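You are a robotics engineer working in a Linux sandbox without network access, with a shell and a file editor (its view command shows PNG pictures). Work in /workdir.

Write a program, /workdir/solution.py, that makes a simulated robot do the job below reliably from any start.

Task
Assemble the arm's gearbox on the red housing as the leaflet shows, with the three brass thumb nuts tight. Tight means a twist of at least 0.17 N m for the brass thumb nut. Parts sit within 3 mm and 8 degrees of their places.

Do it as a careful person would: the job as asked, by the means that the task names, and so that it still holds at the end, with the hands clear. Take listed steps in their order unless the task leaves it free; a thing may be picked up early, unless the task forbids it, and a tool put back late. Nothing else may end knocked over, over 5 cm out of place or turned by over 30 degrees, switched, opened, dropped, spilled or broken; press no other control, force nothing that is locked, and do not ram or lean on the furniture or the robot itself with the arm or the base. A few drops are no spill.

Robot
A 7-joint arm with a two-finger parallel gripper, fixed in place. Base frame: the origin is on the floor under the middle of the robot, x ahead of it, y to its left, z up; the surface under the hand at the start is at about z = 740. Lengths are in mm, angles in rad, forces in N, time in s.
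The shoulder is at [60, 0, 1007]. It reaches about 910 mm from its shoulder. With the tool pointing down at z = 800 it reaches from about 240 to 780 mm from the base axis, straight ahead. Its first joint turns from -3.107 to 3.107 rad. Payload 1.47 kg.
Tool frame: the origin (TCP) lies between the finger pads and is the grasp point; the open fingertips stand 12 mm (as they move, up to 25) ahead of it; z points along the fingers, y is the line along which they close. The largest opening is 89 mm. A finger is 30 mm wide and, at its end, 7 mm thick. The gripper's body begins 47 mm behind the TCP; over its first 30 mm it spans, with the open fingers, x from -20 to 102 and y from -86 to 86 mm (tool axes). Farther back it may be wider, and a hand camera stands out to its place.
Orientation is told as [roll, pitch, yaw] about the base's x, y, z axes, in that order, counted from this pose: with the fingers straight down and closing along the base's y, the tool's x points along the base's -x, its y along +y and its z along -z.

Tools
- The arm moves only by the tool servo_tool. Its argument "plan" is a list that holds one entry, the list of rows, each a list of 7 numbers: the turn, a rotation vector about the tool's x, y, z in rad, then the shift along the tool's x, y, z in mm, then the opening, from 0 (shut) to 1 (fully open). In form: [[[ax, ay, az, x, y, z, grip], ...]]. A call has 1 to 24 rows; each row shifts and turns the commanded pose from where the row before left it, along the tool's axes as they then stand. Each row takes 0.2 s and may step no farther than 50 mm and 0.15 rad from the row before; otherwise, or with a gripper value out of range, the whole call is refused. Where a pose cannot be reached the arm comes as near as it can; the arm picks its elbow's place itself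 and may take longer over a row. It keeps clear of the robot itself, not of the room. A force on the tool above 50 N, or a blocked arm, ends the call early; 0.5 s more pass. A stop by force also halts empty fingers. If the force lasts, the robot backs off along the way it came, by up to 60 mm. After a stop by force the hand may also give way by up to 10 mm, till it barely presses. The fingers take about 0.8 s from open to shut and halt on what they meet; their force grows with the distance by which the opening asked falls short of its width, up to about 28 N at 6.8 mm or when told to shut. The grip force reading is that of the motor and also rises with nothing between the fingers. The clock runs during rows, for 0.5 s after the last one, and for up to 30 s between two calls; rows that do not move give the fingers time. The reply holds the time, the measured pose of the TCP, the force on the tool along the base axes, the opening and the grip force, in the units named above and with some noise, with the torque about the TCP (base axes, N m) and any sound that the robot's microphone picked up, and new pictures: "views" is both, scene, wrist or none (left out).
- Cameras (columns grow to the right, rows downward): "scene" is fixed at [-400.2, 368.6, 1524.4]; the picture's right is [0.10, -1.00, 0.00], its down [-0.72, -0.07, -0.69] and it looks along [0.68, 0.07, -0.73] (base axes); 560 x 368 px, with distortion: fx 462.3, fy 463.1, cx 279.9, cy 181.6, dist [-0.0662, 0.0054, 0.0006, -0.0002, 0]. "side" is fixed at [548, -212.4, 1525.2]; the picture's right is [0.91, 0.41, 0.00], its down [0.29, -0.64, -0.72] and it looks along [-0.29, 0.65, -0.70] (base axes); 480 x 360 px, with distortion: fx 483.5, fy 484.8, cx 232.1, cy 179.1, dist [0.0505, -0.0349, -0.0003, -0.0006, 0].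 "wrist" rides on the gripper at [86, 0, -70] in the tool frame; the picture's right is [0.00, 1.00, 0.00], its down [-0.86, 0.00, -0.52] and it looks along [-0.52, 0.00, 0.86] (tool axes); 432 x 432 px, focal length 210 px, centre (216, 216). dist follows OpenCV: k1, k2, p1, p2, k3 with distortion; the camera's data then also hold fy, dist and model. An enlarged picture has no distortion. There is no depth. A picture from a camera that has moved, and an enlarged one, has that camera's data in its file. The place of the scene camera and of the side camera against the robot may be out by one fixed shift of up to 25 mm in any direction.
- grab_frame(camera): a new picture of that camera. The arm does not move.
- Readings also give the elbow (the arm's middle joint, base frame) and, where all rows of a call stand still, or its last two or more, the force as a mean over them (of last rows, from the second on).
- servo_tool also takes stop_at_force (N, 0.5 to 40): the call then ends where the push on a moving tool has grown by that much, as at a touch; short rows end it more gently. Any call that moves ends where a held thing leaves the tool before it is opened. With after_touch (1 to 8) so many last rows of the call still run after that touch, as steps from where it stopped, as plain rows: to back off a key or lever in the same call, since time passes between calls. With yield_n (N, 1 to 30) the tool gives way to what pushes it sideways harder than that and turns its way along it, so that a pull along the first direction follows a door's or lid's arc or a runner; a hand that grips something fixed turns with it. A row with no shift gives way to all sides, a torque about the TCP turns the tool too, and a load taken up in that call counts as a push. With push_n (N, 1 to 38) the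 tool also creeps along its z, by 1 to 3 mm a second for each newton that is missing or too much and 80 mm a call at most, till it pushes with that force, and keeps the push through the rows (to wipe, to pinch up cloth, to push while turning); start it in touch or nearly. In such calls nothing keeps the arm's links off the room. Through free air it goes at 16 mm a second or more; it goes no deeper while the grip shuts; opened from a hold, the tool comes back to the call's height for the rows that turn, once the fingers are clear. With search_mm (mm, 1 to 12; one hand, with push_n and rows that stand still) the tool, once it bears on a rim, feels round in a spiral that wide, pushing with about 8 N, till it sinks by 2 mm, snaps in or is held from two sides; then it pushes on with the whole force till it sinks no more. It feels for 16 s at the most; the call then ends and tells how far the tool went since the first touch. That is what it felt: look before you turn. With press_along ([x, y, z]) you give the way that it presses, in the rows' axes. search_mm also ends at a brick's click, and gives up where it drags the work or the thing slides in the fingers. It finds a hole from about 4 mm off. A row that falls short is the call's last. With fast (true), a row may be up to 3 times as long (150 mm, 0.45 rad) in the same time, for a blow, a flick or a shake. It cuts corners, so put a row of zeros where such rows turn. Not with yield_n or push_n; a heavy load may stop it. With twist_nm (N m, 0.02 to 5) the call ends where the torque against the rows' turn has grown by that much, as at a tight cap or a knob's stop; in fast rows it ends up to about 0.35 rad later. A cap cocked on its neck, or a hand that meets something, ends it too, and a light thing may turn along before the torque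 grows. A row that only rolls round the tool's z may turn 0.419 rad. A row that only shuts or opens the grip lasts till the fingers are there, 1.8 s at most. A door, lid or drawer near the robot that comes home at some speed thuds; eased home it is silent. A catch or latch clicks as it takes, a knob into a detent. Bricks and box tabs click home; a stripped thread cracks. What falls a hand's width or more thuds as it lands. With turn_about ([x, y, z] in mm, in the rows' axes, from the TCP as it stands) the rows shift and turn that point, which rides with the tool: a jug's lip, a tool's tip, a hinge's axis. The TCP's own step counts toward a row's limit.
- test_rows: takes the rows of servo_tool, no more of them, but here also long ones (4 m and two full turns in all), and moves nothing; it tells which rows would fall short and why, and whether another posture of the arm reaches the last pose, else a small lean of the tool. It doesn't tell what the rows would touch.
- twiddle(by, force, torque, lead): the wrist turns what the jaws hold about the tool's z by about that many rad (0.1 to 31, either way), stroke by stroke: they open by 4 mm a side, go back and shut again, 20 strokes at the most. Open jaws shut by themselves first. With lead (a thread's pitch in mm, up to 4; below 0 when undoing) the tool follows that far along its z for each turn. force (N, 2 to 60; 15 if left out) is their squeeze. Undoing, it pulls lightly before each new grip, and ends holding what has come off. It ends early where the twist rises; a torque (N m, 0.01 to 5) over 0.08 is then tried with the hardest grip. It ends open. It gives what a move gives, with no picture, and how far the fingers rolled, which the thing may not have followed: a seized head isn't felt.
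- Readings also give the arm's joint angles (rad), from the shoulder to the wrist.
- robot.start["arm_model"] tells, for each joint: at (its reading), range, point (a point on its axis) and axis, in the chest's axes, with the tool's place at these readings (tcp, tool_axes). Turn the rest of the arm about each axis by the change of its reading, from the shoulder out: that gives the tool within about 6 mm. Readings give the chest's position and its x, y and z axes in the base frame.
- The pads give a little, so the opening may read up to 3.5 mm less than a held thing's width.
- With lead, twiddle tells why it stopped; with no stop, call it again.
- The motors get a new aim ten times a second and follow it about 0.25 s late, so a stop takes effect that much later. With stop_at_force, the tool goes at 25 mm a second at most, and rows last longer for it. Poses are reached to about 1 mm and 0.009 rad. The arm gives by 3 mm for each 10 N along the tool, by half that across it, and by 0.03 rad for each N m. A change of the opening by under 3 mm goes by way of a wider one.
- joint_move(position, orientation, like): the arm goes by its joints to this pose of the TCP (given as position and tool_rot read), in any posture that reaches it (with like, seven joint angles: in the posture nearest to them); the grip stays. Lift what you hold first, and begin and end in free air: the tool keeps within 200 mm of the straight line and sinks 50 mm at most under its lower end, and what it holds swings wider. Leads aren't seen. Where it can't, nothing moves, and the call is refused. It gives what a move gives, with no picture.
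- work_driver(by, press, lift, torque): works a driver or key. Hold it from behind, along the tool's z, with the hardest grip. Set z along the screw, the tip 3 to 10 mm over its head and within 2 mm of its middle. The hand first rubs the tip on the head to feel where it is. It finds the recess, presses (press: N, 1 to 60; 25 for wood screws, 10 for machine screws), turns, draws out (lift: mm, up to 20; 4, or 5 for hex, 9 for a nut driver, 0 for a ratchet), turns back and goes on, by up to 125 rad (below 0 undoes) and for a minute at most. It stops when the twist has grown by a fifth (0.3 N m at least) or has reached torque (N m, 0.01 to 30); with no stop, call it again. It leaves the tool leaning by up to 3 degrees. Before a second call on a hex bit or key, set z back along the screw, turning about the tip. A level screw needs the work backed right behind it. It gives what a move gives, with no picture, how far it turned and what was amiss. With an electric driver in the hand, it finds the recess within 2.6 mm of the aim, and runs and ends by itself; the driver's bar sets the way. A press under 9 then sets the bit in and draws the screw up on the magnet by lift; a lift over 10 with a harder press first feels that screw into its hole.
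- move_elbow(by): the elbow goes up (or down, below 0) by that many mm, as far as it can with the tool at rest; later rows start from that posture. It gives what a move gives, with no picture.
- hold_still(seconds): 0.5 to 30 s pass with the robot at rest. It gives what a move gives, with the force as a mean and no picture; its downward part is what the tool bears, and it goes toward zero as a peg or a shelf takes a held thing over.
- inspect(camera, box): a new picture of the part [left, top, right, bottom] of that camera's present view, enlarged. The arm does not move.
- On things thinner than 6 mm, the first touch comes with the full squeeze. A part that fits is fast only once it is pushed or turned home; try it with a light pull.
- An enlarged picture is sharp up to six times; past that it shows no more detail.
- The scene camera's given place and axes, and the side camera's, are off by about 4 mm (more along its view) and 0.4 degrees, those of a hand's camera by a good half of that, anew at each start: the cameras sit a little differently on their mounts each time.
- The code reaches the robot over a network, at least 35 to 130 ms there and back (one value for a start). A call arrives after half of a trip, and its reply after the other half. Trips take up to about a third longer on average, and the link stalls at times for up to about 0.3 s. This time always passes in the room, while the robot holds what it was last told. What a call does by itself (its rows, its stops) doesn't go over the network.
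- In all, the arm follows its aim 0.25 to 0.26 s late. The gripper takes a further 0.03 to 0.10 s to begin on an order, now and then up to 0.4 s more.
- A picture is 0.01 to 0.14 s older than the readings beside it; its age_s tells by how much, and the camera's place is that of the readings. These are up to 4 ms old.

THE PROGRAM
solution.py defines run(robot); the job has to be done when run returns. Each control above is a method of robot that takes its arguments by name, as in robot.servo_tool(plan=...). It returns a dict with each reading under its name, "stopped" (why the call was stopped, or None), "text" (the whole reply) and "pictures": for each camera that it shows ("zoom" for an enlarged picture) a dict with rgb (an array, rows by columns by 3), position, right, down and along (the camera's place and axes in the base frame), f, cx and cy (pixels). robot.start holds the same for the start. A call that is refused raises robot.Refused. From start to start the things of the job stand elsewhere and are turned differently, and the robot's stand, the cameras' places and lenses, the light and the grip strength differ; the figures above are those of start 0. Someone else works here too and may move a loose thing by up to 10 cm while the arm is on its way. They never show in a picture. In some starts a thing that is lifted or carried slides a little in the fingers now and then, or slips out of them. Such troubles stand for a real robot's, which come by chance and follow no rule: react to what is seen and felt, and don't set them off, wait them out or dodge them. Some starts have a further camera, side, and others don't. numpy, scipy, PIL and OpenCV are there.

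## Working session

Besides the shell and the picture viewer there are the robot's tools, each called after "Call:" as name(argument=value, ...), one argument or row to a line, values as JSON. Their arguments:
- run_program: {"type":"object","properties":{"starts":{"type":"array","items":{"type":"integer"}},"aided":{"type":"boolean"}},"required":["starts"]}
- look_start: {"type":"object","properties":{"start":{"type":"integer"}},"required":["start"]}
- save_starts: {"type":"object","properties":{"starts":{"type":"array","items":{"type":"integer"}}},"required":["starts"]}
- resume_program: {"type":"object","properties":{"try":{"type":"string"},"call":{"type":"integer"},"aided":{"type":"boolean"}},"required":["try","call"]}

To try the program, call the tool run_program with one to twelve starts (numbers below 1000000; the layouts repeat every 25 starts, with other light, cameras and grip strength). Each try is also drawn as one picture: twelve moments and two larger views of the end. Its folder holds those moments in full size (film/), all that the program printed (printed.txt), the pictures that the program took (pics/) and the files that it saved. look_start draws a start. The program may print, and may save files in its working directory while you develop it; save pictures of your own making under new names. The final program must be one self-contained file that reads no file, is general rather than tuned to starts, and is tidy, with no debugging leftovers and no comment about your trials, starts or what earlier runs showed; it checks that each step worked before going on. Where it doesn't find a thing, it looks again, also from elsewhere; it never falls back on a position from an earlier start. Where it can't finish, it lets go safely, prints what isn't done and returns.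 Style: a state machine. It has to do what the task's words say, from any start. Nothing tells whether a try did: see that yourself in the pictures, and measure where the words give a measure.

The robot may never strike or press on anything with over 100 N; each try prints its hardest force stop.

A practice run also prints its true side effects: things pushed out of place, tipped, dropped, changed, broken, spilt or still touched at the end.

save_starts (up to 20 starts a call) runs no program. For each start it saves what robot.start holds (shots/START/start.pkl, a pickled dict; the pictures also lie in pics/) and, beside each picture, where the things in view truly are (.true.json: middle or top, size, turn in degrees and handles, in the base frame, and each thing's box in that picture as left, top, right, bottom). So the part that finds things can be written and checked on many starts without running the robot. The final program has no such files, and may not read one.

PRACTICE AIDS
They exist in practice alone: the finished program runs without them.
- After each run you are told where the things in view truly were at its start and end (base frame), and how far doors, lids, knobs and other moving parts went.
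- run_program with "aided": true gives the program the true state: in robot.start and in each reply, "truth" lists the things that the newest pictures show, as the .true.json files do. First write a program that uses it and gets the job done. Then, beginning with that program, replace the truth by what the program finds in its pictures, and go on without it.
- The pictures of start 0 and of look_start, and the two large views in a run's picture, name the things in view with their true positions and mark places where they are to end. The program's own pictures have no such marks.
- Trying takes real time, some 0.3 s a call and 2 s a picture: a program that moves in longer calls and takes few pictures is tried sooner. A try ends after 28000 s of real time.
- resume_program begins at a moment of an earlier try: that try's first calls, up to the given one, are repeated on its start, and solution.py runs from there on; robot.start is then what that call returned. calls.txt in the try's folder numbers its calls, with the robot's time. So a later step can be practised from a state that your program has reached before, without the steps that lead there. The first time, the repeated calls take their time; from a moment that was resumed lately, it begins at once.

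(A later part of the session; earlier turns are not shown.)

```bash
cd /workdir/dev; cat s2_vision.py s2c_fallen.py
```

```text
# ---------------------------------------------------------------- pictures

class View:
    """A picture with its lens and the camera's place."""

    def __init__(self, picture, place=None, axes=None):
        self.image = picture["rgb"].astype(np.float32)
        self.focal = np.array([picture["f"], picture.get("fy", picture["f"])])
        self.centre = np.array([picture["cx"], picture["cy"]]) - 0.5
        self.distortion = picture.get("dist", [0.0, 0.0])[:2]
        self.tool_place, self.tool_axes = place, axes
        self.eye = np.array(picture["position"], float)
        self.axes = np.array([picture["right"], picture["down"], picture["along"]], float).T

    def mounted(self, mount):
        """Places a hand camera's view from the tool's pose and the mount's six errors."""
        self.eye, self.axes = camera_pose(self.tool_place, self.tool_axes, mount)
        return self

    def pixels(self, points):
        local = (points - self.eye) @ self.axes
        flat = local[..., :2] / np.maximum(local[..., 2:], 1e-3)
        square = np.minimum((flat ** 2).sum(-1, keepdims=True), 2.0)
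        k1, k2 = self.distortion
        return self.centre + self.focal * flat * (1 + k1 * square + k2 * square ** 2)

    def on_level(self, pixels, z):
        """Where the rays through these pixels meet the level z."""
        rays = at_height((pixels - self.centre) / self.focal, 1.0) @ self.axes.T
        return (self.eye + rays * ((z - self.eye[2]) / rays[..., 2])[..., None])[..., :2]

    def colours(self, points):
        """The colours seen at points in space; nan outside the picture."""
        where = np.clip(self.pixels(points), -9, 9999).astype(np.float32)
        grid = where.reshape(-1, where.shape[-2], 2)
        found = cv2.remap(self.image, grid, None, cv2.INTER_LINEAR, borderValue=(np.nan,) * 3)
        return found.reshape(points.shape)

    def plan(self, middle, half, z, step):
        """The level z seen from straight above: the grid's places and their colours."""
        line = np.arange(-round(half / step), round(half / step) + 1) * step
        grid = np.stack(np.meshgrid(middle[0] + line, middle[1] + line), axis=-1)
        return grid, self.colours(at_height(grid, z))

    def edges(self, points, normals, reach, feature=None):
        """Along each normal, the place where the feature falls (or the colour changes) most
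        steeply, and how steeply."""
        line, step = np.linspace(-reach, reach, 41, retstep=True)
        profile = self.colours(points[:, None] + line[:, None] * normals[:, None])
        values = feature(profile) if feature else np.sqrt(profile + 10) / 5
        slope = gaussian_filter1d(values, max(1.0, 0.12 / step), axis=1, order=1) / step
        fall = np.nan_to_num(-slope if feature else length(slope))
        best = np.clip(fall.argmax(axis=1), 1, 39)
        before, peak, after = (fall[np.arange(len(best)), best + k] for k in (-1, 0, 1))
        fine = np.clip(0.5 * (before - after) / np.minimum(before - 2 * peak + after, -1e-9), -1, 1)
        return line[best] + step * fine, np.where(np.isfinite(profile).all(axis=(1, 2)), peak, 0.0)


def camera_pose(tool_place, axes, mount):
    return (tool_place + axes @ (CAMERA_PLACE + mount[:3]),
            axes @ CAMERA_AXES @ Rotation.from_rotvec(mount[3:]).as_matrix())


def redness(colour):
    r, g, b = np.moveaxis(colour, -1, 0)
    return np.clip((r - 1.4 * g - 0.6 * np.abs(g - b)) / (r + 25), 0, 1)


def greenness(colour):
    r, g, b = np.moveaxis(colour, -1, 0)
    return np.minimum(g - r, 2.5 * (g - b)) / (g + 15)


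def greyness(colour):
    return colour.min(axis=-1) / (colour.max(axis=-1) + 10)


def steel_on_red(colour):
    return np.clip((colour[..., 1] / (colour[..., 0] + 8) - 0.4) / 0.3, 0, 1)


def ring(radius, z, count=60, middle=(0.0, 0.0)):
    """Points of a level circle and their outward normals."""
    way = unit(np.arange(count) * TURN / count)
    return at_height(middle + radius * way, z), at_height(way, 0.0)


def contrast(view, points, normals, width):
    """How much the colour changes across each edge, from 0 to 1."""
    sides = [np.log(view.colours(points + sign * width * normals) + 25) for sign in (1, -1)]
    change = np.nan_to_num(length(sides[0] - sides[1]))
    return change / (change + 0.3)


def band_mean(values, inner, outer, step):
    """The mean of a plan's values over an annulus round every place."""
    line = np.arange(-np.ceil(outer / step), np.ceil(outer / step) + 1) * step
    distance = np.hypot(*np.meshgrid(line, line))
    kernel = ((distance >= inner) & (distance <= outer)).astype(np.float32)
    return cv2.filter2D(np.nan_to_num(values).astype(np.float32), -1, kernel / kernel.sum(),
                        borderType=cv2.BORDER_CONSTANT)


# ---------------------------------------------------------------- the housing

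@dataclass
class Housing:
    middle: np.ndarray
    top: float
    angle: float = 0.0

    @property
    def table(self):
        return self.top - PLATE_HEIGHT

    @property
    def pins(self):
        return self.middle + PIN_CIRCLE * unit(self.angle + PIN_ANGLES)

    @property
    def studs(self):
        return self.middle + STUD_CIRCLE * unit(self.angle + STUD_ANGLES)

    def hides(self, eye, point, margin=-3.0):
        """Whether the plate, or what stands on it, lies between the eye and a point below it."""
        levels = self.top + np.array([[-PLATE_THICKNESS], [15.0], [30.0]])
        shares = (levels - point[2]) / (eye[2] - point[2])
        return length((point + shares * (eye - point))[:, :2] - self.middle).min() < PLATE_RADIUS + margin


def spot_plate(view, around, half):
    """The likeliest place of the red plate in a view, and how well it fits (up to 1)."""
    grid, colour = view.plan(around, half, TABLE_GUESS + PLATE_HEIGHT, 3.0)
    red = (np.nan_to_num(redness(colour)) > 0.25).astype(np.float32)
    score = band_mean(red, 0, PLATE_RADIUS, 3.0) - band_mean(red, PLATE_RADIUS + 3, PLATE_RADIUS + 25, 3.0)
    best = np.unravel_index(score.argmax(), score.shape)
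    return grid[best], float(score[best])


def rim_pixels(view, housing, reach):
    """Pixels on the plate's upper edge, where that edge is its outline."""
    points, normals = ring(PLATE_RADIUS, housing.top, 90, housing.middle)
    shift, strength = view.edges(points, normals, reach, lambda c: c[..., 0] - c[..., 1])
    good = (((points - view.eye) * normals).sum(axis=1) > 5) & (strength > 0.3 * np.percentile(strength, 70))
    return view.pixels(points + shift[:, None] * normals)[good & (strength > 5)]


def pin_pixel(view, place, z):
    """The pixel in the middle of a pin's bright end, or None where it is not seen alone."""
    for _ in range(3):
        grid, colour = view.plan(place, 4.6, z, 0.2)
        weight = steel_on_red(colour) * (length(grid - place) < 4.6)
        area = weight.sum() * 0.04
        if not area > 5:
            return None
        place = (grid * weight[..., None]).sum(axis=(0, 1)) / weight.sum()
    return view.pixels(at_height(place, z)) if 18 < area < 38 else None


def housing_angle(views, housing):
    """The housing's turn, from the seven pins and then from the three studs."""
    def seen(angles, radius, z, feature):
        points = at_height(housing.middle + radius * unit(angles), housing.top + z)
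        return sum(np.nan_to_num(feature(view.colours(points))).sum(axis=1) for view in views)

    trials = np.radians(np.arange(0, 360 / 7, 0.25))
    score = sum(seen(trials[:, None] + PIN_ANGLES, PIN_CIRCLE + d, PIN_TOP - 1, steel_on_red) for d in (-2, 0, 2))
    trials = trials[gaussian_filter1d(score, 6, mode="wrap").argmax()] + PIN_ANGLES
    score = sum(seen(trials[:, None] + STUD_ANGLES, STUD_CIRCLE, z, greyness) for z in range(26, 41, 2))
    return trials[score.argmax()]


def calibrate(views, housing):
    """Fits the housing's pose and the camera's mount to several views of the bare housing."""
    def model(x):
        return Housing(x[:2], x[2], x[3]), x[4:]

    def misfit(x):
        housing, mount = model(x)
        errors = [mount[:3] / 30, mount[3:] / 0.1, [(housing.table - TABLE_GUESS) / 10]]
        for view, rim, pins in observed:
            view.mounted(mount)
            errors.append(0.5 * (length(view.on_level(rim, housing.top) - housing.middle) - PLATE_RADIUS + 0.2))
            errors += [view.on_level(pixel, housing.top + PIN_TOP - 1) - housing.pins[k] for k, pixel in pins]
        return np.concatenate(errors)

    x = np.r_[housing.middle, housing.top, np.zeros(7)]
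    for stage, reach in enumerate((10, 4, 2, 1.5)):
        housing, mount = model(x)
        views = [view.mounted(mount) for view in views]
        if stage == 2:
            x[3] = housing.angle = housing_angle(views, housing)
        observed = []
        for view in views:
            pins = [(k, pin_pixel(view, pin, housing.top + PIN_TOP - 1))
                    for k, pin in enumerate(housing.pins) if stage >= 2]
            observed.append((view, rim_pixels(view, housing, reach), [p for p in pins if p[1] is not None]))
        fit = least_squares(misfit, x, loss="soft_l1", f_scale=0.2, x_scale=[1, 1, 1, 0.01, 1, 1, 1, 0.01, 0.01, 0.01])
        x = fit.x
    pins_seen = sum(len(pins) for _, _, pins in observed)
    if pins_seen < 3 * len(views) or np.median(np.abs(fit.fun)) > 0.25:
        raise Setback("the pictures do not fit the housing")
    return model(x)


def shaft_flat(view, housing):
    """The direction in which the flat of the drive shaft faces, and the misfit of its outline."""
    points, normals = ring(3.6, housing.top + SHAFT_TOP - 0.7, 120, housing.middle)
    shift, _ = view.edges(points, normals, 1.8, steel_on_red)
    outline = points[:, :2] + shift[:, None] * normals[:, :2] - housing.middle

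    def misfit(x):
        local = outline - x[:2]
        return np.maximum(length(local) - 4.0, local @ unit(x[2]) - 3.0) - x[3]

    fits = [least_squares(misfit, [0, 0, angle, 0], loss="soft_l1", f_scale=0.05)
            for angle in np.arange(8) * TURN / 8]
    best = min(fits, key=lambda fit: fit.cost)
    return best.x[2], float(np.abs(best.fun).mean())


def mat_direction(view, housing):
    """The direction from the robot across the green mat."""
    grid, colour = view.plan(housing.middle, 330, housing.table, 3.0)
    green = (np.nan_to_num(greenness(colour)) > 0.12).astype(np.uint8)
    offsets = (grid - housing.middle)[cv2.morphologyEx(green, cv2.MORPH_OPEN, np.ones((3, 3), np.uint8)) > 0]
    if len(offsets) < 3000:
        return azimuth(housing.middle)
    trials = azimuth(housing.middle) + np.radians(np.arange(-44, 45))
    return trials[np.ptp(np.percentile(offsets @ unit(trials).T, [1.5, 98.5], axis=0), axis=0).argmin()]


class Leaflet(namedtuple("Leaflet", "foot facing half_width")):
    """The middle of its lower edge, and the direction from its front to its back."""

    def gap(self, points):
        back, side, rise = np.moveaxis((points - self.foot) @ about_z(self.facing), -1, 0)
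        return np.maximum.reduce([LEAFLET_SLOPE * rise - back, np.abs(side) - self.half_width, rise - LEAFLET_HEIGHT])

    def hides(self, eye, point):
        return self.gap(np.linspace(eye, point, 30)).min() < 0


def find_leaflet(view, housing, outward):
    """Fits the leaflet's lower edge and sides to a view. Where it does not fit, the leaflet is
    taken to fill the whole space behind the mat."""
    across, up = np.linspace(-0.95, 0.95, 12) * LEAFLET_HALF_WIDTH, np.linspace(5, 90, 6)
    slant = np.array([LEAFLET_SLOPE, 0, 1])
    points = np.array([[0, y, 0] for y in across]
                      + [[0, y, 0] + z * slant for y in (-LEAFLET_HALF_WIDTH, LEAFLET_HALF_WIDTH) for z in up])
    normals = np.array([[1, 0, 0]] * 12 + [[0, 1, 0]] * 12)
    places = np.stack(np.meshgrid(np.arange(130, 290, 3.0), np.arange(-130, 131, 4.0), 0), axis=-1).reshape(-1, 3)
    feet = at_height(housing.middle, housing.table) + places @ about_z(outward).T
    facings = outward + np.radians(np.arange(-14, 14.1, 1.0))
    scores = np.array([contrast(view, feet[:, None] + points @ about_z(facing).T, normals @ about_z(facing).T, 4.0)
                       .mean(axis=1) for facing in facings])
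    facing, foot = np.unravel_index(scores.argmax(), scores.shape)
    print("leaflet", places[foot], np.degrees(facings[facing] - outward), scores.max())
    if scores.max() < 0.3:
        return Leaflet(at_height(housing.middle + 150 * unit(outward), housing.table), outward, 280.0)
    return Leaflet(feet[foot], facings[facing], LEAFLET_HALF_WIDTH)


# ---------------------------------------------------------------- parts that have fallen

def whiteness(colour):
    return paleness(colour) * np.clip(2 - 12 * greenness(colour), 0, 1) * np.clip(colour.max(axis=-1) / 220, 0, 1)


def yellowness(colour):
    r, g, b = np.moveaxis(colour, -1, 0)
    return np.clip(8 * (g - b) / (r + 20) - 2.2, 0, 1) * (r > g)


def blob_score(tint, core, size):
    """For every place of a plan in mm, how much more tinted it is than what lies round it.
    A band or a straight border does not count."""
    smooth = band_mean(np.nan_to_num(tint, nan=1.0), 0, 3, 1.0)
    steps = np.round((size + 8) * unit(np.arange(16) * TURN / 16)).astype(int)
    around = np.array([np.roll(smooth, step, axis=(0, 1)) for step in steps])
    band = np.minimum(around[:8], around[8:]).max(axis=0)
    score = band_mean(tint, 0, core, 1.0) - np.maximum(around.mean(axis=0), band)
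    return cv2.GaussianBlur(score, (0, 0), 2.0)


def stray_places(view, kind, middle, half, housing, known):
    """Places on the table or the housing where a view shows this kind's colour, other than on
    the known parts; the clearest first."""
    tests = {CAM: (brassiness, yellowness), NUT: (brassiness, yellowness), ROLLER: (whiteness,),
             BEARING: (dullness,), FLANGE: (dullness,)}.get(kind, (kind.tint,))
    view = copy(view)
    view.image = view.image.copy()
    for part in known:
        if part.kind.radius < 30 or part.kind.tint in (kind.tint, *tests):
            shape = cv2.convexHull(np.clip(view.pixels(part.hull()), -9999, 9999).round().astype(np.int32))
            cv2.fillConvexPoly(view.image, shape, (0, 90, 40))
    size, found = min(kind.radius, 54), []
    for level in np.array([housing.table, housing.top + 15]) + kind.height / 2:
        grid, colour = view.plan(middle, half, level, 1.0)
        score = np.max([blob_score(test(colour), 22 if kind is FLANGE else size, size) for test in tests], axis=0)
        peaks = (score > 0.2) & (score == cv2.dilate(score, np.ones((int(2 * size),) * 2, np.uint8)))
        for place, merit in zip(at_height(grid[peaks], level), score[peaks]):
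            if level > housing.top:
                possible = (length(place[:2] - housing.middle) < PLATE_RADIUS + 5
                            and (kind is not ROLLER or length(place[:2] - housing.studs).min() > 7))
            else:
                possible = not housing.hides(view.eye, place)
            if possible:
                found.append((merit, place))
    return sorted(found, key=lambda pair: -pair[0])


def body_edges(kind):
    """A part's edges, in axes through its centre with the camera on their x side: the points,
    their stretches of edge, and which of them show at each 5 degrees between axis and camera."""
    points, stretches = [], []
    for inner, outer, bottom, top in kind.body:
        lobed = kind is DISC and bottom == 0
        for radius, z in product([inner] * (inner > 0) + [outer] * (not lobed), (bottom, top)):
            circle, normals = ring(radius, z, 10 + int(radius))
            points.append(circle)
            stretches.append(np.cross(UP, normals) * TURN * radius / len(circle))
        for side in (-outer, outer) * (not lobed):
            points.append([(0, side, bottom + share * (top - bottom)) for share in (0.125, 0.375, 0.625, 0.875)])
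            stretches.append([UP * (top - bottom) / 4] * 4)
    points, angles = np.concatenate(points), np.radians(np.arange(0, 181, 5))
    rays = np.stack([np.sin(angles), 0 * angles, np.cos(angles)], axis=-1)
    ways = points[:, None] + np.geomspace(0.5, 60, 30)[:, None] * rays[:, None, None]
    return points - kind.height / 2 * UP, np.concatenate(stretches), ~kind.holds(ways, -0.1).any(axis=-1)


def edge_view(view, kind, scale, blur):
    """A copy of the view whose channels hold the edges' doubled direction and the kind's tint,
    blurred by so many mm; `scale` is in pixels to the mm."""
    shade = cv2.GaussianBlur(np.log(view.image + 25), (0, 0), max(0.7, 0.2 * scale)) * scale
    field = ((np.gradient(shade, axis=1) + 1j * np.gradient(shade, axis=0)) ** 2).sum(axis=-1)
    field /= np.abs(field) + 0.03
    channels = np.dstack([field.real, field.imag, kind.tint(view.image)]).astype(np.float32)
    view = copy(view)
    view.image = cv2.GaussianBlur(channels, (0, 0), blur * scale)
    view.image[..., :2] /= 0.6 * length(view.image[..., :2])[..., None] + 0.45 / (1 + 0.7 * blur)
    return view


def body_merit(views, kind, edges, centres, axes):
    """How well the edge views agree with a part at each of these centres and axes."""
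    points, stretches, shown = edges
    inside = np.concatenate([ring((inner + outer) / 2, (bottom + top - kind.height) / 2, 8)[0]
                             for inner, outer, bottom, top in kind.body])
    merit, girth = 0.0, TURN * length(points[:, :2]).max()
    for view in views:
        rays = view.eye - centres
        across = normalised(np.cross(axes, rays))
        frames = np.stack([np.cross(across, axes), across, axes], axis=1)
        places = centres[:, None] + points @ frames
        runs = (view.pixels(places + stretches @ frames) - view.pixels(places)) @ [1, 1j]
        runs *= length(rays)[:, None] / view.focal[0]
        field = np.nan_to_num(view.colours(places))[..., :2] @ [1, 1j]
        agreement = -(field * np.conj(runs) ** 2).real / (np.abs(runs) + 1e-6) - 0.25 * np.abs(runs)
        angles = np.degrees(np.arccos(np.clip((normalised(rays) * axes).sum(axis=1), -1, 1)))
        merit += (agreement * shown[np.round(angles / 5).astype(int)]).sum(axis=1) / girth
        merit += 0.4 * np.nan_to_num(view.colours(centres[:, None] + inside @ frames))[..., 2].mean(axis=1)
    return merit / len(views)


def shortlist(merits, axes, count):
    """The best guesses, with a handicap for each better one that points the same way."""
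    order = np.argsort(-merits)[:2000]
    rivals = np.tril(axes[order] @ axes[order].T > 0.93, -1).sum(axis=1)
    return order[np.argsort(0.3 * np.log1p(rivals) - merits[order])[:count]]


def sure_fit(kind):
    """The quality from which a fit is beyond doubt. The disc's lobes are left out of its fit."""
    return 0.65 if kind is DISC else 1.25


def fit_body(views, kind, around, housing, others):
    """The pose of a part near a place, however it lies there: many guesses climb toward the
    edges of the views, which are blurred less and less."""
    def merit(centres, axes):
        lowest = centres[:, 2] - kind.depth(axes)
        crowding = sum(length(centres - other.centre) < 0.6 * (kind.waist + other.kind.waist) / 2
                       for other in others if other.kind.tint is kind.tint)
        overhang = np.maximum(0, length(centres[:, :2] - housing.middle) + kind.radius - PLATE_RADIUS)
        sunk = np.maximum(0, (housing.top - 1 - overhang if on_housing else housing.table) - 1 - lowest)
        afloat = np.maximum(0, lowest - housing.table - 1) * (not on_housing)
        return body_merit(blurred, kind, edges, centres, axes) - 0.3 * sunk - 0.04 * afloat - crowding

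    random, edges = np.random.default_rng(0), body_edges(kind)
    on_housing = around[2] > housing.top
    axes = normalised(random.normal(size=(9000, 3)))
    axes[::3] = normalised(axes[::3] * [0.15, 0.15, 1])
    centres = around + random.normal(size=axes.shape) * (4 + 0.2 * kind.radius)
    centres[:, 2] = kind.depth(axes) + (
        housing.top + random.uniform(-0.5 * kind.radius, 42, len(axes)) if on_housing else housing.table)
    for blur, count in ((2.0, 300), (1.4, 160), (0.9, 70), (0.6, 20), (0.3, 8)):
        blurred = [edge_view(view, kind, view.focal[0] / length(view.eye - around), blur) for view in views]
        kept = shortlist(merit(centres, axes), axes, count)
        centres, axes = centres[kept], axes[kept]
        for _ in range(4):
            noise = random.normal(size=(2, count, 10, 3)) * random.uniform(0.2, 1, (count, 10, 1)) * blur
            noise[:, :, 0] = 0
            centres, axes = centres[:, None] + noise[0], normalised(axes[:, None] + noise[1] / kind.radius)
            axes[:, -1] *= -1
            merits = merit(centres.reshape(-1, 3), axes.reshape(-1, 3)).reshape(count, 10)
            best = np.arange(count), merits.argmax(axis=1)
            centres, axes, merits = centres[best], axes[best], merits[best]
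    centre, axis = centres[merits.argmax()], axes[merits.argmax()]
    if kind.reversible and axis[2] < 0:
        axis = -axis
    return Part(kind, centre - kind.height / 2 * axis, 0.0, float(merits.max()), tuple(axis))
```

```bash
cd /workdir/dev; cat s2b_parts.py
```

```text
# ---------------------------------------------------------------- the parts

def hoop(radius, z, middle=(0.0, 0.0)):
    return ring(radius, z, int(np.clip(4 * radius, 24, 90)), middle)


def outline(xy, z):
    """Points and normals of a closed level curve."""
    along = np.roll(xy, -1, axis=0) - np.roll(xy, 1, axis=0)
    return at_height(xy, z), at_height(along[:, ::-1] * [1, -1] / length(along)[:, None], 0.0)


def d_hole():
    points, normals = ring(4.7, 11.8, 48, (-ECCENTRICITY, 0.0))
    flat = points[:, 0] > 0.7
    points[flat, 0], normals[flat] = 0.7, (1, 0, 0)
    return points, normals


def disc_lobes():
    angles = np.arange(120) * TURN / 120
    return outline((38 + 3 * np.cos(6 * angles) - 0.25 * np.cos(12 * angles))[:, None] * unit(angles), 8.0)


def brassiness(colour):
    r, g, b = np.moveaxis(colour, -1, 0)
    yellow = np.clip(4 * (g - b) / (r + 20), 0, 1) * (r > g)
    return np.maximum(yellow, np.clip((np.minimum(r, g) - 170) / 30, 0, 1))


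def blueness(colour):
    r, g, b = np.moveaxis(colour, -1, 0)
    return np.clip(0.5 + 6 * (b - np.maximum(r, g)) / (b + 15), 0, 1)


def paleness(colour):
    return np.clip((greyness(colour) - 0.55) / 0.12, 0, 1) * np.clip(colour.min(axis=-1) / 40 - 1.5, 0, 1)


def dullness(colour):
    r, g, b = np.moveaxis(colour, -1, 0)
    return np.clip(2.5 - 10 * np.ptp(colour, axis=-1) / (g + 25), 0, 1) * (g - r < 0.15 * g + 2)


@dataclass(frozen=True, eq=False)
class Kind:
    """A kind of part. Heights count from its underside, angles from its marked direction."""
    name: str
    radius: float
    height: float
    waist: float          # the diameter that the fingers hold
    tips: float           # the height of the fingertips on it
    body: tuple           # (inner radius, outer radius, bottom, top) of the rings that it is made of
    circles: tuple        # (radius, height) of its clearest centred edges
    face: tuple           # (inner radius, outer radius, height) of an even face ...
    tint: object          # ... and the test for that face's colour
    marks: tuple = ()     # edges that tell its turn
    period: float = 0.0   # the turn after which it looks the same; 0 for a round part
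    feet: float = 0.0     # how far out it stands on lobes or pins
    fine: tuple = ()      # circles that serve better from close by

    @property
    def rims(self):
        """(radius, height) of the corners of its outline."""
        return [(outer, z) for _, outer, *ends in self.body for z in ends] + [(self.feet, 0.0)]

    @property
    def reversible(self):
        return len(self.body) == 1

    def holds(self, points, margin):
        """Whether points, in the part's axes, lie within a margin of its body or bore."""
        out, z = length(points[..., :2]), points[..., 2]
        return np.any([(out < outer + margin) & (z > bottom - margin) & (z < top + margin)
                       for _, outer, bottom, top in self.body], axis=0)

    def depth(self, axes):
        """How far it reaches below its centre, for each of these directions of its axis."""
        return np.max([radius * length(axes[..., :2]) - (z - self.height / 2) * axes[..., 2]
                       for radius, z in self.rims], axis=0)


SIXTHS = unit(np.arange(6) * TURN / 6)
CAM = Kind("cam", 10, 12, 20, 3, ((0, 10, 0, 12),), ((9.5, 11.8),), (6, 9, 12), brassiness, (d_hole(),), TURN)
BEARING = Kind("bearing", 15, 12, 30, 3, ((10.5, 15, 0, 12),), ((10.5, 12), (15, 12)), (12.2, 13.2, 12), blueness,
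               fine=((11.6, 12), (13.8, 12)))
DISC = Kind("disc", 41, 18, 40, 9.5, ((15.5, 38, 0, 8), (15.5, 19.7, 8, 18)), ((15.5, 18),), (16, 22, 18), blueness,
            (disc_lobes(), *(hoop(6.2, 8, 27 * way) for way in SIXTHS)), TURN / 6, 41)
ROLLER = Kind("roller", 8, 20, 16, 10, ((3.2, 8, 0, 20),), ((8, 19), (3.2, 19)), (4.5, 7, 20), paleness,
              fine=((7.55, 19.8), (3.7, 19.8)))
FLANGE = Kind("flange", 33, 48, 28, 30, ((0, 33, 16, 21), (5.3, 14, 21, 48)), ((32.5, 21), (5.3, 48)), (17, 31, 21),
              paleness, tuple(hoop(0.9, 21, 27 * way) for way in SIXTHS), TURN / 6, 30)
COVER = Kind("cover", 70, 17, 44, 6.5, ((39.7, 54, 0, 5), (15, 21.7, 0, 17)), ((54, 5), (39.7, 5), (21.5, 17), (15, 17)),
             (41, 52, 5), dullness, tuple(hoop(3.6, 5, STUD_CIRCLE * way) for way in SIXTHS[::2]), TURN / 3)
NUT = Kind("nut", 12, 14, 24, 4.5, ((3.6, 7, 0, 4.5), (3.6, 11.8, 4.5, 14)), ((11.35, 14), (3.9, 14)), (4.5, 10.5, 14),
           brassiness)
KINDS = (CAM, BEARING, DISC, ROLLER, FLANGE, COVER, NUT)


@dataclass(eq=False)
class Part:
    """A part, with the middle of its underside at `place`."""
    kind: Kind
    place: np.ndarray
    turn: float = 0.0
    quality: float = 0.0
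    axis: tuple = (0.0, 0.0, 1.0)

    @property
    def axes(self):
        hinge = at_height(unit(bearing_of(np.array(self.axis)) + TURN / 4), 0.0)
        return Rotation.from_rotvec(self.tilt * hinge).as_matrix() @ about_z(self.turn)

    @property
    def tilt(self):
        return np.arccos(np.clip(self.axis[2], -1, 1))

    @property
    def top(self):
        return self.place + self.kind.height * np.array(self.axis)

    @property
    def centre(self):
        return (self.place + self.top) / 2

    def placed(self, contours):
        """The points and normals of these edges where the part is."""
        points, normals = (np.concatenate(side) for side in zip(*contours))
        axes = self.axes
        return self.place + points @ axes.T, normals @ axes.T

    def hull(self):
        """Points all over the part's outside."""
        rings = [ring(radius, z, 8 + int(radius)) for rim, z in self.kind.rims
                 for radius in np.linspace(rim, 0, 2 + int(rim / 7))]
        if self.kind is COVER:
            rings += [ring(9, 0.0, 8, STUD_CIRCLE * way) for way in SIXTHS[::2]]
        return self.placed(rings)[0]


def edge_field(colour):
    """The direction of a plan's edges as a doubled angle, of size 1 where the edge is clear."""
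    shade = np.log(colour + 25)
    field = (np.nan_to_num(np.gradient(shade, axis=1) + 1j * np.gradient(shade, axis=0)) ** 2).sum(axis=-1)
    return field / (np.abs(field) + 0.012)


def roundness(field, radius, step):
    """For every place of a plan, how well its edges follow a circle round it (up to 1)."""
    line = np.arange(-np.ceil(radius / step) - 2, np.ceil(radius / step) + 3) * step
    offset = line + 1j * line[:, None]
    weight = np.exp(-0.5 * ((np.abs(offset) - radius) / (0.5 * step)) ** 2)
    kernel = weight / weight.sum() * np.exp(2j * np.angle(offset))
    return sum(cv2.filter2D(side(field).astype(np.float32), -1, side(kernel).astype(np.float32),
                            borderType=cv2.BORDER_CONSTANT) for side in (np.real, np.imag))


def spot_parts(view, kind, middle, half, level, step):
    """The likeliest places of a kind of part that stands on this level, the best first."""
    inner, outer, face = kind.face
    plans = {z: view.plan(middle, half + kind.radius, level + z, step) for z in {face, *(z for _, z in kind.circles)}}
    fields = {z: edge_field(plans[z][1]) for z in {z for _, z in kind.circles}}
    score = np.mean([roundness(fields[z], radius, step) for radius, z in kind.circles], axis=0)
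    grid, colour = plans[face]
    score *= band_mean(kind.tint(colour), inner, outer, step) * (np.abs(grid - middle[:2]).max(axis=-1) < half)
    peaks = (score > 0.2) & (score == cv2.dilate(score, np.ones((int(12 / step),) * 2, np.uint8)))
    return [Part(kind, at_height(grid[peaks][k], level), 0.0, float(score[peaks][k]))
            for k in np.argsort(-score[peaks])[:8]]


def find_turn(view, part, trials):
    """The one of these turns at which the part's marks show best."""
    edges = [Part(part.kind, part.place, turn).placed(part.kind.marks) for turn in trials]
    points, normals = (np.stack(side) for side in zip(*edges))
    return trials[contrast(view, points, normals, 0.8).mean(axis=1).argmax()]


def fit_edges(view, part, contours, reach, shown=None):
    """Shifts and turns the part till these edges lie on the picture's. Each edge may look a
    little wider or narrower than it is. The quality is the share of points that agree."""
    points, normals = part.placed(contours)
    group = np.repeat(np.eye(len(contours)), [len(c[0]) for c in contours], axis=0)
    shift, strength = view.edges(points, normals, reach)
    arm = points - part.place
    rates = np.c_[normals[:, :2], arm[:, 0] * normals[:, 1] - arm[:, 1] * normals[:, 0], group]
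    wanted = np.ones(len(points), bool) if shown is None else shown(points)
    trust = wanted * strength / (strength + 0.2)
    pixel = length(part.place - view.eye) / view.focal[0]
    scatter = 0.2 + 0.25 * pixel
    prior = np.diag(np.r_[0.01, 0.01, 1.0, np.full(len(contours), 0.3)])
    weight = trust
    for spread in scatter * np.array([4, 3, 2, 1.5, 1, 1, 1]):
        x = np.linalg.solve(rates.T @ (rates * weight[:, None]) + prior, rates.T @ (weight * shift))
        weight = trust / (1 + ((shift - rates @ x) / spread) ** 2) ** 2
    agree = (np.abs(shift - rates @ x) < 1.5 * scatter) & (np.abs(group @ x[3:]) < 0.8) & (strength > 0.08)
    return Part(part.kind, part.place + at_height(x[:2], 0.0), part.turn + x[2],
                float(agree[wanted].sum() / max(wanted.sum(), 1)))


def measure_part(view, part, shown=None, leeway=None):
    """The part's exact place and turn, from a guess that is good to about 2 mm.
    With `leeway`, its turn is known to that much."""
    kind = part.kind
    contours = [hoop(radius, z) for radius, z in kind.fine or kind.circles]
    part = fit_edges(view, part, contours, 1.1 if kind is BEARING else 2.0, shown)
    if kind.marks:
        span = kind.period / 2 if leeway is None else leeway
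        part.turn = find_turn(view, part, part.turn + np.arange(-span, span, kind.period / 120))
        contours += kind.marks
    for reach in (1.1, 1.0):
        part = fit_edges(view, part, contours, reach, shown)
    return part


def find_part(view, kind, around, half, shown=None):
    """The best fitting part of this kind near a place, on that place's level; or None."""
    spots = spot_parts(view, kind, around, half, around[2], 0.5)[:3]
    parts = [(spot.quality, measure_part(view, spot, shown)) for spot in spots]
    parts = [(score * part.quality, part) for score, part in parts if part.quality > 0.55]
    return max(parts, key=lambda pair: pair[0])[1] if parts else None


def loose_parts(view, middle, half, housing):
    """All parts that stand on the table in a view."""
    parts = []
    for kind in KINDS:
        for spot in spot_parts(view, kind, middle, half, housing.table, 0.9):
            if spot.quality > 0.33 and not housing.hides(view.eye, spot.top):
                part = measure_part(view, spot)
                part.quality *= spot.quality
                parts.append(part)
    return [part for part in parts if part.quality > (0.3 if part.kind in (BEARING, COVER) else 0.45)]


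def sift(parts):
    """Keeps one sighting of each place: a large part before a small one, else the clearest."""
    kept = []
    for part in sorted(parts, key=lambda part: (part.kind.radius < 30, -part.quality)):
        if all(length(part.place - other.place) > 0.75 * part.kind.radius + 0.9 * other.kind.radius
               or other.kind is COVER and cover_gap(other, part.place) > 5 for other in kept):
            kept.append(part)
    return kept


def cover_gap(cover, point):
    """How far a point lies outside the cover's ring and lugs."""
    lugs = cover.place[:2] + STUD_CIRCLE * unit(cover.turn + np.arange(3) * TURN / 3)
    return min(length(point[:2] - cover.place[:2]) - 54, length(point[:2] - lugs).min() - 9)
```

```bash
cd /workdir/dev; cat s3_plan.py; cat devwrap.py; cat d2.py
```

```text
# ---------------------------------------------------------------- where the hand may go

PAD_HALF_WIDTH = 15.5
HEADINGS = np.arange(-56, 57) * 0.05
LEANS = (-0.8, -0.65, -0.5, -0.35, -0.25, -0.15, 0.0, 0.15, 0.25, 0.35, 0.5, 0.65, 0.8, 0.95)


def camera_at(eye, heading, lean=0.0):
    """The pose that puts the hand camera at `eye`."""
    return Pose(eye - tool_axes(heading, lean) @ CAMERA_PLACE, heading, lean)


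def overhead_pose(target, height):
    """A pose that shows the target clear of the fingers, from as nearly above it as the arm allows."""
    heading = azimuth(target)
    out = length(target[:2] - SHOULDER)
    for shift in sorted(range(-400, 401, 10), key=abs):
        eye = at_height(SHOULDER + (out + shift) * unit(heading), target[2] + height)
        for lean in np.clip(0.3 - np.arctan2(shift, height) + np.array([0.0, 0.15]), 0.0, 0.9):
            pose = camera_at(eye, heading, lean)
            if pose.reach_margin() > 0:
                return pose
    raise Setback("no pose shows that place")


def way_up(pose, floor):
    """Poses that lead from this one up to the level `floor`, drawn inward where the arm is short."""
    if pose.place[2] > floor - 2:
        return []
    top = pose.at(floor)
    if top.stretch < LONGEST_STRETCH:
        return [top]
    return [pose.at(min(floor, pose.place[2] + 50)), top.drawn_in(2 + 1.1 * (top.stretch - LONGEST_STRETCH))]


def way_across(start, goal):
    """Poses that lead from start to goal, drawn inward where the straight way is out of reach."""
    short = max(start.toward(goal, share).stretch for share in np.linspace(0.1, 0.9, 9)) - LONGEST_STRETCH
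    return [pose.drawn_in(5 + 1.1 * short) for pose in (start, goal) if short > 2] + [goal]


@cache
def hand_points(narrow, wide):
    """Points all over the hand, in the tool's axes, while its opening stays between two widths."""
    inner, outer = narrow / 2, wide / 2
    tip = fingertip(narrow)
    fingers = [(-16, 16, inner, outer + 7, -15, tip, 4), (-8, 8, inner, outer + 14, -15, tip - 8, 4),
               (-14, 14, inner, outer + 16, -47, -15, 6), (-8, 8, inner, outer + 24, -47, -20, 6),
               (-8, 8, inner, outer + 52, -80, -28, 8)]
    body = [(-23, 33, 0, 54, -75, -46, 8), (-31, 36, 0, 54, -110, -75, 10), (-39, 39, 0, 54, -190, -110, 16),
            (-50, 50, 0, 50, -280, -190, 25), (-58, -30, 0, 24, -122, -79, 8),
            (74, 113, 0, 15, -101, -63, 8), (33, 80, 0, 7, -125, -86, 8)]
    clouds = []
    for *limits, spacing in fingers + body:
        lines = [np.linspace(a, b, 1 + int(np.ceil((b - a) / spacing))) for a, b in zip(limits[::2], limits[1::2])]
        grid = np.stack(np.meshgrid(*lines), axis=-1).reshape(-1, 3)
        on_edge = ((grid == limits[::2]) | (grid == limits[1::2])).sum(axis=1) >= 2
        clouds.append(grid[on_edge | (grid[:, 2] == limits[-1])])
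    half = np.concatenate(clouds)
    return np.concatenate([half, half * [1, -1, 1]])


def part_columns(part):
    """Upright cylinders (x, y, radius, top) that hold the part."""
    kind, (x, y, z) = part.kind, part.place
    if part.tilt > 0.1:
        hull = part.hull()
        return [(*part.centre[:2], length((hull - part.centre)[:, :2]).max(), hull[:, 2].max())]
    hub = [(x, y, kind.waist / 2, z + kind.height)]
    if kind is COVER:
        lugs = part.place[:2] + STUD_CIRCLE * unit(part.turn + np.arange(3) * TURN / 3)
        return hub + [(x, y, 54, z + 5)] + [(*lug, 9, z + 5) for lug in lugs]
    return hub + [(x, y, kind.radius, z + kind.face[2])] * (kind is FLANGE) + [(x, y, kind.radius, z + 8)] * (kind is DISC)


class Room:
    """What the hand has to keep clear of: the table, the housing, the leaflet and the parts."""

    def __init__(self, housing, leaflet, parts):
        self.housing, self.leaflet = housing, leaflet
        top = housing.top
        diagonals = np.sqrt(2) * unit(housing.angle + (np.arange(4) + 0.5) * TURN / 4)
        self.columns = np.array(
            [(*housing.middle, PLATE_RADIUS, top), (*housing.middle, MOTOR_RADIUS, top), (*housing.middle, 4, top + SHAFT_TOP)]
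            + [(*(housing.middle + (FOOT_HALF_SIDE - radius) * way), radius, housing.table + FOOT_HEIGHT)
               for way in diagonals for radius in (8, 22, 44)]
            + [(*pin, 3, top + PIN_TOP) for pin in housing.pins]
            + [(*stud, radius, top + z) for stud in housing.studs for radius, z in ((5.8, POST_TOP), (3, STUD_TOP))]
            + [column for part in parts for column in part_columns(part)])

    def clearance(self, pose, hand, undercut=False):
        """The least gap between the hand and the room, for a pose with one place or many.
        The space under the red plate counts as taken, but for `undercut`."""
        points = pose.place[..., None, :] + hand @ pose.axes.T
        gaps = np.minimum(self.leaflet.gap(points) - 5, np.where(hand[:, 2] < -15, points[..., 2] - self.housing.table - 5, 15))
        low, high = points.reshape(-1, 3).min(axis=0), points.reshape(-1, 3).max(axis=0)
        for *middle, radius, top in self.columns:
            if length(np.clip(middle, low[:2], high[:2]) - middle) < radius + 15 and low[2] < top + 15:
                gap = np.maximum(length(points[..., :2] - middle) - radius, points[..., 2] - top)
                if undercut and radius == PLATE_RADIUS:
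                    gap = np.maximum(gap, top - PLATE_THICKNESS - points[..., 2])
                gaps = np.minimum(gaps, gap)
        return gaps.min(axis=-1)

    def headroom(self, pose, load):
        """The lowest level of the TCP, over this pose's place, at which the load's points pass everything."""
        points = pose.place * [1, 1, 0] + load @ pose.axes.T
        columns = self.columns[length(self.columns[:, :2] - pose.place[:2]) < 200 + self.columns[:, 2]]
        over = length(points[:, None, :2] - columns[:, :2]) < columns[:, 2] + 7
        level = max(pose.place[2], np.where(over, columns[:, 3] + 5 - points[:, 2:], 0).max(initial=0))
        while self.leaflet.gap(points + level * UP).min() < 4:
            level += 10
        return level

    def route(self, start, goal, load, cruise):
        """Poses that lead from start to goal at the level `cruise`, and higher only where they must."""
        span = length(goal.place[:2] - start.place[:2])
        shares = np.linspace(0, 1, 3 + int(max(span / 7, abs(goal.heading - start.heading) / 0.1)))
        turned = np.clip(shares * max(span, 1.0) / max(span - 130, 0.4 * span, 1.0), 0, 1)
        line = [Pose(at_height((start.place + s * (goal.place - start.place))[:2], cruise),
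                     *start.toward(goal, t)[1:]) for s, t in zip(shares, turned)]
        needs = [self.headroom(pose, load) for pose in line]
        way, level = [], start.place[2]
        for k, pose in enumerate(line[:-1]):
            if needs[k + 1] > level + 0.5:
                way += [pose.at(level)] * (k > 0)
                level = max(needs[k:k + 9])
                way.append(pose.at(level))
            elif turned[k] == 1 > turned[k - 1]:
                way.append(pose.at(level))
        return way + [goal.at(max(level, goal.place[2]))] + [goal] * bool(level > goal.place[2] + 0.5)

    def free_radius(self, place):
        return (length(self.columns[:, :2] - place[:2]) - self.columns[:, 2]).min()


@dataclass
class Grasp:
    pose: Pose
    width: float
    opening: float
    rest_lean: float = None   # the lean at which the part is set down, if it cannot be fitted as it is held
    slanting: bool = False    # the hand comes and leaves along its fingers

    def raised(self, rise):
        return self.pose.shifted(-rise * self.pose.axes[:, 2] / np.cos(self.pose.lean) if self.slanting else rise * UP)


def within_reach(pose):
    """Whether the arm can work at a pose. Near the robot, the fingers cannot point far outward."""
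    outward = np.arcsin(pose.axes[:2, 2] @ unit(azimuth(pose.place)))
    return (min(pose.reach_margin(), pose.shifted(50 * UP).reach_margin()) > 0
            and outward < max(0.4, length(pose.place[:2] - SHOULDER) / 600 - 0.15))


def plan_grasp(part, room):
    """The best way to grip an upright part squarely, on the tool's axis; or None."""
    kind = part.kind
    place = part.place + (kind.tips + fingertip(kind.waist)) * UP
    for opening in (kind.waist + 16, kind.waist + 9):
        hand = hand_points(kind.waist, opening)
        poses = [Pose(place, azimuth(place) + turn) for turn in HEADINGS[::2]]
        gaps = [(room.clearance(pose, hand), pose) for pose in poses if within_reach(pose)]
        merits = [(min(gap, 12) - 2 * abs(pose.heading - azimuth(place)), pose) for gap, pose in gaps if gap > 2.5]
        if merits:
            return Grasp(max(merits, key=lambda pair: pair[0])[1], kind.waist, opening)
    return None


def fetch_options(part, table):
    """Every way to grip a part however it lies, with a cost for the tilt that it keeps when it
    is set down, for a grip askew, for the drop that is left and for a short line of contact."""
    kind, axis, ahead = part.kind, np.array(part.axis), azimuth(part.place)
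    turns = np.r_[HEADINGS[::4], wrap(bearing_of(axis) - ahead + np.array([0, np.pi]))]
    asides, depths = (grid.ravel() for grid in np.meshgrid(np.arange(-12, 13, 3.0), np.arange(-5, 13, 1.0)))
    for (_, radius, bottom, top), turn, lean in product(kind.body, turns, LEANS):
        axes = tool_axes(ahead + turn, lean)
        along, width = axis @ axes, 2 * radius
        upright_at = lean
        if abs(along[1]) < 0.13:
            upright_at = wrap(np.arctan2(along[0], -along[2]) - 0.25, np.pi if kind.reversible else TURN) + 0.25
        elif kind.radius <= 15 and radius > 0.9 * kind.radius:
            width = 2 * kind.depth(along[[0, 2, 1]])
        else:
            continue
        if width > 78:
            continue
        middles = np.c_[asides, 0 * asides, fingertip(width) - depths]
        ridge = (top - bottom) * along if abs(along[1]) < 0.97 else 1.6 * radius * UP @ axes
        line = middles[:, None] + np.linspace(-0.5, 0.5, 20)[:, None] * ridge
        contact = length(ridge) * ((np.abs(line[..., 0]) < PAD_HALF_WIDTH - 1.5)
                                   & (line[..., 2] < fingertip(width) - 1.5)).mean(axis=1)
        places = part.place + (bottom + top) / 2 * axis - middles @ axes.T
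        rest_lean = np.clip(upright_at, -0.6, 1.1)
        rest_axes = tool_axes(0.0, rest_lean)
        centres = middles + (kind.height - bottom - top) / 2 * along
        drops = centres @ rest_axes[2] - kind.depth(rest_axes @ along) + pad_drop(width, rest_lean) + 1.5
        tilt = abs(upright_at - rest_lean) if abs(along[1]) < 0.13 else part.tilt + 0.3
        askew = abs(along[1]) * length(along[[0, 2]])
        costs = (10 * tilt + 15 * (tilt > 1.9) + 10 * askew + 0.4 * np.maximum(drops, 0)
                 + 0.6 * np.maximum(0, 9 - contact) + 0.1 * np.maximum(0, 5 - depths)
                 + 1.5 * abs(lean) + 0.3 * abs(turn) + 0.05 * np.abs(asides) + 0.05 * abs(width - kind.waist))
        fit = (contact > 3) & (places[:, 2] - pad_drop(width, lean) > table + 1.5)
        if fit.any():
            yield costs[fit], Pose(places[fit], ahead + turn, lean), width, rest_lean


def pad_drop(width, lean):
    """How far the pads' lowest corner hangs under the TCP."""
    return fingertip(width) * np.cos(lean) + PAD_HALF_WIDTH * abs(np.sin(lean))


def plan_fetch(part, room, tried):
    """The best way to grip a part that has to be set down on the mat first; or None. Poses like
    those already tried, and a squeeze past its neighbours, come last."""
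    def tightness(gap):
        return np.where(gap > -1, 0.25 * np.maximum(0, 7 - gap) + 7 * np.maximum(0, 2 - gap), np.inf)

    housing, best, least = room.housing, None, np.inf
    sheltered = part.centre[2] < housing.top - 20 and length(part.centre[:2] - housing.middle) < PLATE_RADIUS + 25
    options = sorted(fetch_options(part, housing.table), key=lambda option: option[0].min())
    for (costs, poses, width, rest_lean), spare in product(options, (13, 7)):
        costs = costs + 0.15 * (13 - spare) + sum(
            (8 if abs(poses.lean - old.lean) < 0.3 else 4) * (length(poses.place - old.place) < 25)
            for old in tried if abs(wrap(poses.heading - old.heading, np.pi)) < 0.3)
        if costs.min() >= least or not within_reach(poses._replace(place=poses.place[costs.argmin()])):
            continue
        opening = min(FULL_OPENING, round(width) + spare)
        slanting = abs(poses.lean) > 0.3 and (sheltered or part.tilt > 0.3 and part.kind.radius > 30)
        hand = hand_points(round(width), opening)
        grasps = Grasp(poses, width, opening, rest_lean, slanting)
        bounds = costs + tightness(room.clearance(poses, hand[::7], slanting))
        bounds = np.where(fouls(part, grasps, hand[::7]), np.inf, bounds)
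        for k in np.argsort(bounds)[:8]:
            grasp = replace(grasps, pose=poses._replace(place=poses.place[k]))
            if bounds[k] < least and within_reach(grasp.raised(30)) and not fouls(part, grasp, hand):
                gaps = [room.clearance(grasp.raised(rise), hand, slanting and rise < 30)
                        for rise in ((0, 10, 20, 30) if slanting else (0,))]
                cost = costs[k] + tightness(min(gaps))
                if cost < least:
                    best, least = grasp, cost
    return best


def fouls(part, grasp, hand):
    """Whether the hand, on its way to a grasp with one place or many, meets the part elsewhere
    than between the pads."""
    def meets(rise, points, margin):
        points = grasp.raised(rise).place[..., None, :] + points @ grasp.pose.axes.T
        return part.kind.holds((points - part.place) @ part.axes, margin).any(axis=-1)

    if part.kind.reversible:
        return False
    outer = hand[np.abs(hand[:, 1]) > grasp.width / 2 + 2.5]
    return np.any([meets(0, hand, -1.0)] + [meets(rise, outer, 1.0) for rise in (-1, 6, 12, 20, 30)], axis=0)


def plan_rest(held, load, start, lean, room, outward):
    """A pose with this lean that sets the held part down on a free place of the mat, where it
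    can be gripped squarely; or None. `load` holds the part's points in the tool's axes, and
    the hand arrives with the lean of `start`."""
    housing, kind = room.housing, held.kind
    hand = hand_points(kind.waist, kind.waist + 16)
    places = [at_height(housing.middle, housing.table) + about_z(outward) @ [a, b, 0]
              for a in range(-110, 71, 20) for b in range(-260, 261, 20)]
    places = [place for place in places if length(place[:2] - housing.middle) > 125
              and 320 < length(place[:2] - SHOULDER) < 640]
    turns = np.array([-1.8, -1.5, -1.2, 1.2, 1.5, 1.8]) if lean > 0.9 else HEADINGS[::4]
    rise = max(-(load @ tool_axes(0.0, lean)[2]).min(), pad_drop(kind.waist, lean) + 1.5)
    for margin in (40, 22, 10):
        roomy = [place for place in places if room.free_radius(place) > kind.radius + margin]
        for place in sorted(roomy, key=lambda place: length(place - start.place))[:40]:
            for heading in sorted(azimuth(place) + turns, key=lambda heading: abs(heading - start.heading)):
                pose = Pose(place - tool_axes(heading, lean) @ held.centre, heading, lean).at(housing.table + rise)
                arriving = pose._replace(lean=start.lean).shifted(15 * UP)
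                if all(within_reach(p) and room.clearance(p, hand) > 4 for p in (pose, arriving)):
                    if plan_grasp(Part(kind, place), room):
                        return pose
                    break
    return None


# ================= development only
import pickle as _pk, traceback as _tb, time as _tm
_LOG=[]
class _Rec:
    def __init__(s,robot): s._r=robot; s.start=robot.start; s.Refused=robot.Refused; s.last=robot.start; s.n=0; s.tag=''
    def __getattr__(s,name):
        f=getattr(s._r,name)
        def g(**k):
            s.n+=1
            r=f(**k)
            if 'position' in r: s.last=r
            if 'truth' in r: s.truth=r['truth']
            e=dict(n=s.n,name=name,tag=s.tag,args=k,reply={a:b for a,b in r.items()},state={a:b for a,b in s.last.items() if a not in('pictures','truth','arm_model')})
            if r.get('pictures'):
                e['reply']['pictures']={c:{**p,'rgb':cv2.imencode('.png',p['rgb'])[1]} for c,p in r['pictures'].items()}
                if _JOB: e['mount']=_JOB[0].mount.copy()
            _LOG.append(e)
            if 'position' in r:
                o={a:b for a,b in k.items() if a!='plan'}
                extra=[l for l in r['text'].split('\n') if not l.startswith(('time_s','position','tool_rot','wrist_force','torque:','grip_width','finger_force','joint angles','elbow','chest','joints allow'))]
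                _TR.append(f"{s.n} {r['time_s']} {name[:5]} {len(k['plan'][0]) if 'plan' in k else ''} {o or ''} p{r['position']} r{r['tool_rot']} F{r['wrist_force']} T{r['torque']} w{r['grip_width']}/{r['finger_force']} j3={r['joint angles'][2]} j7={r['joint angles'][6]} {' | '.join(extra)}")
            else: _TR.append(f"{s.n} {name} {k} {s.tag}")
            return r
        return g
_TR=[]; _JOB=[]
_print=print
def print(*a):
    _TR.append('## '+' '.join(str(x) for x in a))
np.set_printoptions(precision=2,suppress=True,linewidth=200)
def _finish(extra=None):
    open('trace.txt','w').write('\n'.join(_TR)+'\n'); _pk.dump(dict(log=_LOG,extra=extra),open('log.pkl','wb'))
_out=[]
def _drive(robot,hook=None,after=None):
    rec=_Rec(robot); job=Job(rec); _JOB.append(job); ex={}
    orig=job.advance
    def advance(state):
        rec.tag=state.__name__+' '+(job.part.kind.name if job.part else '')
        _TR.append('==== '+rec.tag); n=len(_TR)
        if hook: state=hook(job,rec,state) or state
        nxt=orig(state)
        if nxt==job.recover: _out.append('|'+state.__name__+' '+_TR[-1][3:32])
        if state==job.weigh_doubts: _out.append("DOUBT")
        if state==job.take_up: _out.append(f"{job.part.kind.name}:t{job.part.tilt:.1f},z{job.part.centre[2]-job.housing.table:.0f},d{length(job.part.centre[:2]-job.housing.middle):.0f}")
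        return nxt
    job.advance=advance
    try:
        job.run()
        if job.todo: _print([l for l in _TR if 'Not done' in l][0][:90])
        elif after: after(job,rec)
    except Exception as e:
        print(rec.tag,_tb.format_exc()[-900:]); _print('FAIL',rec.tag,_tb.format_exc()[-300:])
    finally:
        h=job.housing; ex.update(middle=h.middle,top=h.top,angle=h.angle,mount=job.mount,outward=job.outward,flat=job.flat,leaflet=tuple(job.leaflet),
            loose=[(p.kind.name,p.place,p.turn) for p in job.loose],fitted=[(p.kind.name,p.place,p.turn) for p in job.fitted])
        _finish(ex); _print(' '.join(_out)[-1100:].replace('it slipped out of the fin','SLIP').replace('it is not where it','moved'))
def run(robot): _drive(robot)
```

```bash
cd /workdir/dev; mkdir -p bak020 && cp s1_core.py s2_vision.py s2b_parts.py s2c_fallen.py s3_plan.py s4_job.py bak020/; ls /workdir; ls /workdir/runs | tail -12; grep -h "## leaflet" /workdir/runs/0{12,16,17,19,20}_*/trace.txt | awk '{print $NF}' | sort -n | head -8; awk 'length>120 {print FILENAME": "FNR": "length}' s1_core.py s2_vision.py s2b_parts.py s2c_fallen.py s3_plan.py s4_job.py; cat data.py; cat sub.py; python3 -m pyflakes sol.py 2>&1 | head; cat /tmp/ev.txt
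```

```text
dev
mont.py
pics
runs
shots
solution.py
start0
tmp.png
019_start104
019_start84
019_start85
019_start86
020_start105
020_start106
020_start107
020_start108
020_start109
020_start110
020_start111
020_start125
0.50374204
0.513022
0.52074224
0.52207655
0.52783006
0.53017926
0.5349521
0.5400075
s2b_parts.py: 95: 121
s3_plan.py: 75: 123
s3_plan.py: 86: 127
s3_plan.py: 97: 128
s4_job.py: 317: 124
s4_job.py: 345: 132
s4_job.py: 402: 122
s4_job.py: 531: 139
import pickle,glob,sys,numpy as np,cv2
sys.path.insert(0,'/workdir')
from mont import mont
from sol import *
from lib0 import Rof
np.set_printoptions(precision=2,suppress=True,linewidth=200)
KN=('cam','bearing','disc','roller','flange','cover','nut')
def mkview(e):
    p=dict(list(e['reply']['pictures'].values())[0]); p['rgb']=cv2.imdecode(p['rgb'],1)
    v=View(p,np.array(e['state']['position']),Rof(e['state']['tool_rot'])).mounted(e['mount']); v.e=e; return v
def loadrun(d):
    D=pickle.load(open(d+'/log.pkl','rb')); x=D['extra'] or {}; T={}
    for e in D['log']:
        for t in e['reply'].get('truth',[]):
            if t['name'].split()[-1] in KN: T[(t['name'].split()[-1],tuple(t['centre']))]=t
    h=Housing(x['middle'],x['top'],x['angle']) if 'middle' in x else None
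    return D['log'],x,h,T
def views(log,pred): return [mkview(e) for e in log if e['reply'].get('pictures') and pred(e['tag'])]
def bgr(v): return np.nan_to_num(v.image if hasattr(v,'image') else v).astype('u1')[...,::-1].copy()
RUNS=sorted(glob.glob('/workdir/runs/00[67]_*'))
def sub(f,a,b):
    s=open('/workdir/dev/'+f).read(); assert s.count(a)==1,(f,a,s.count(a)); open('/workdir/dev/'+f,'w').write(s.replace(a,b))
def between(f,a,b,new):
    s=open('/workdir/dev/'+f).read(); i=s.index(a); j=s.index(b,i+1) if b else len(s); open('/workdir/dev/'+f,'w').write(s[:i]+new+s[j:])
python3.13: No module named pyflakes
```

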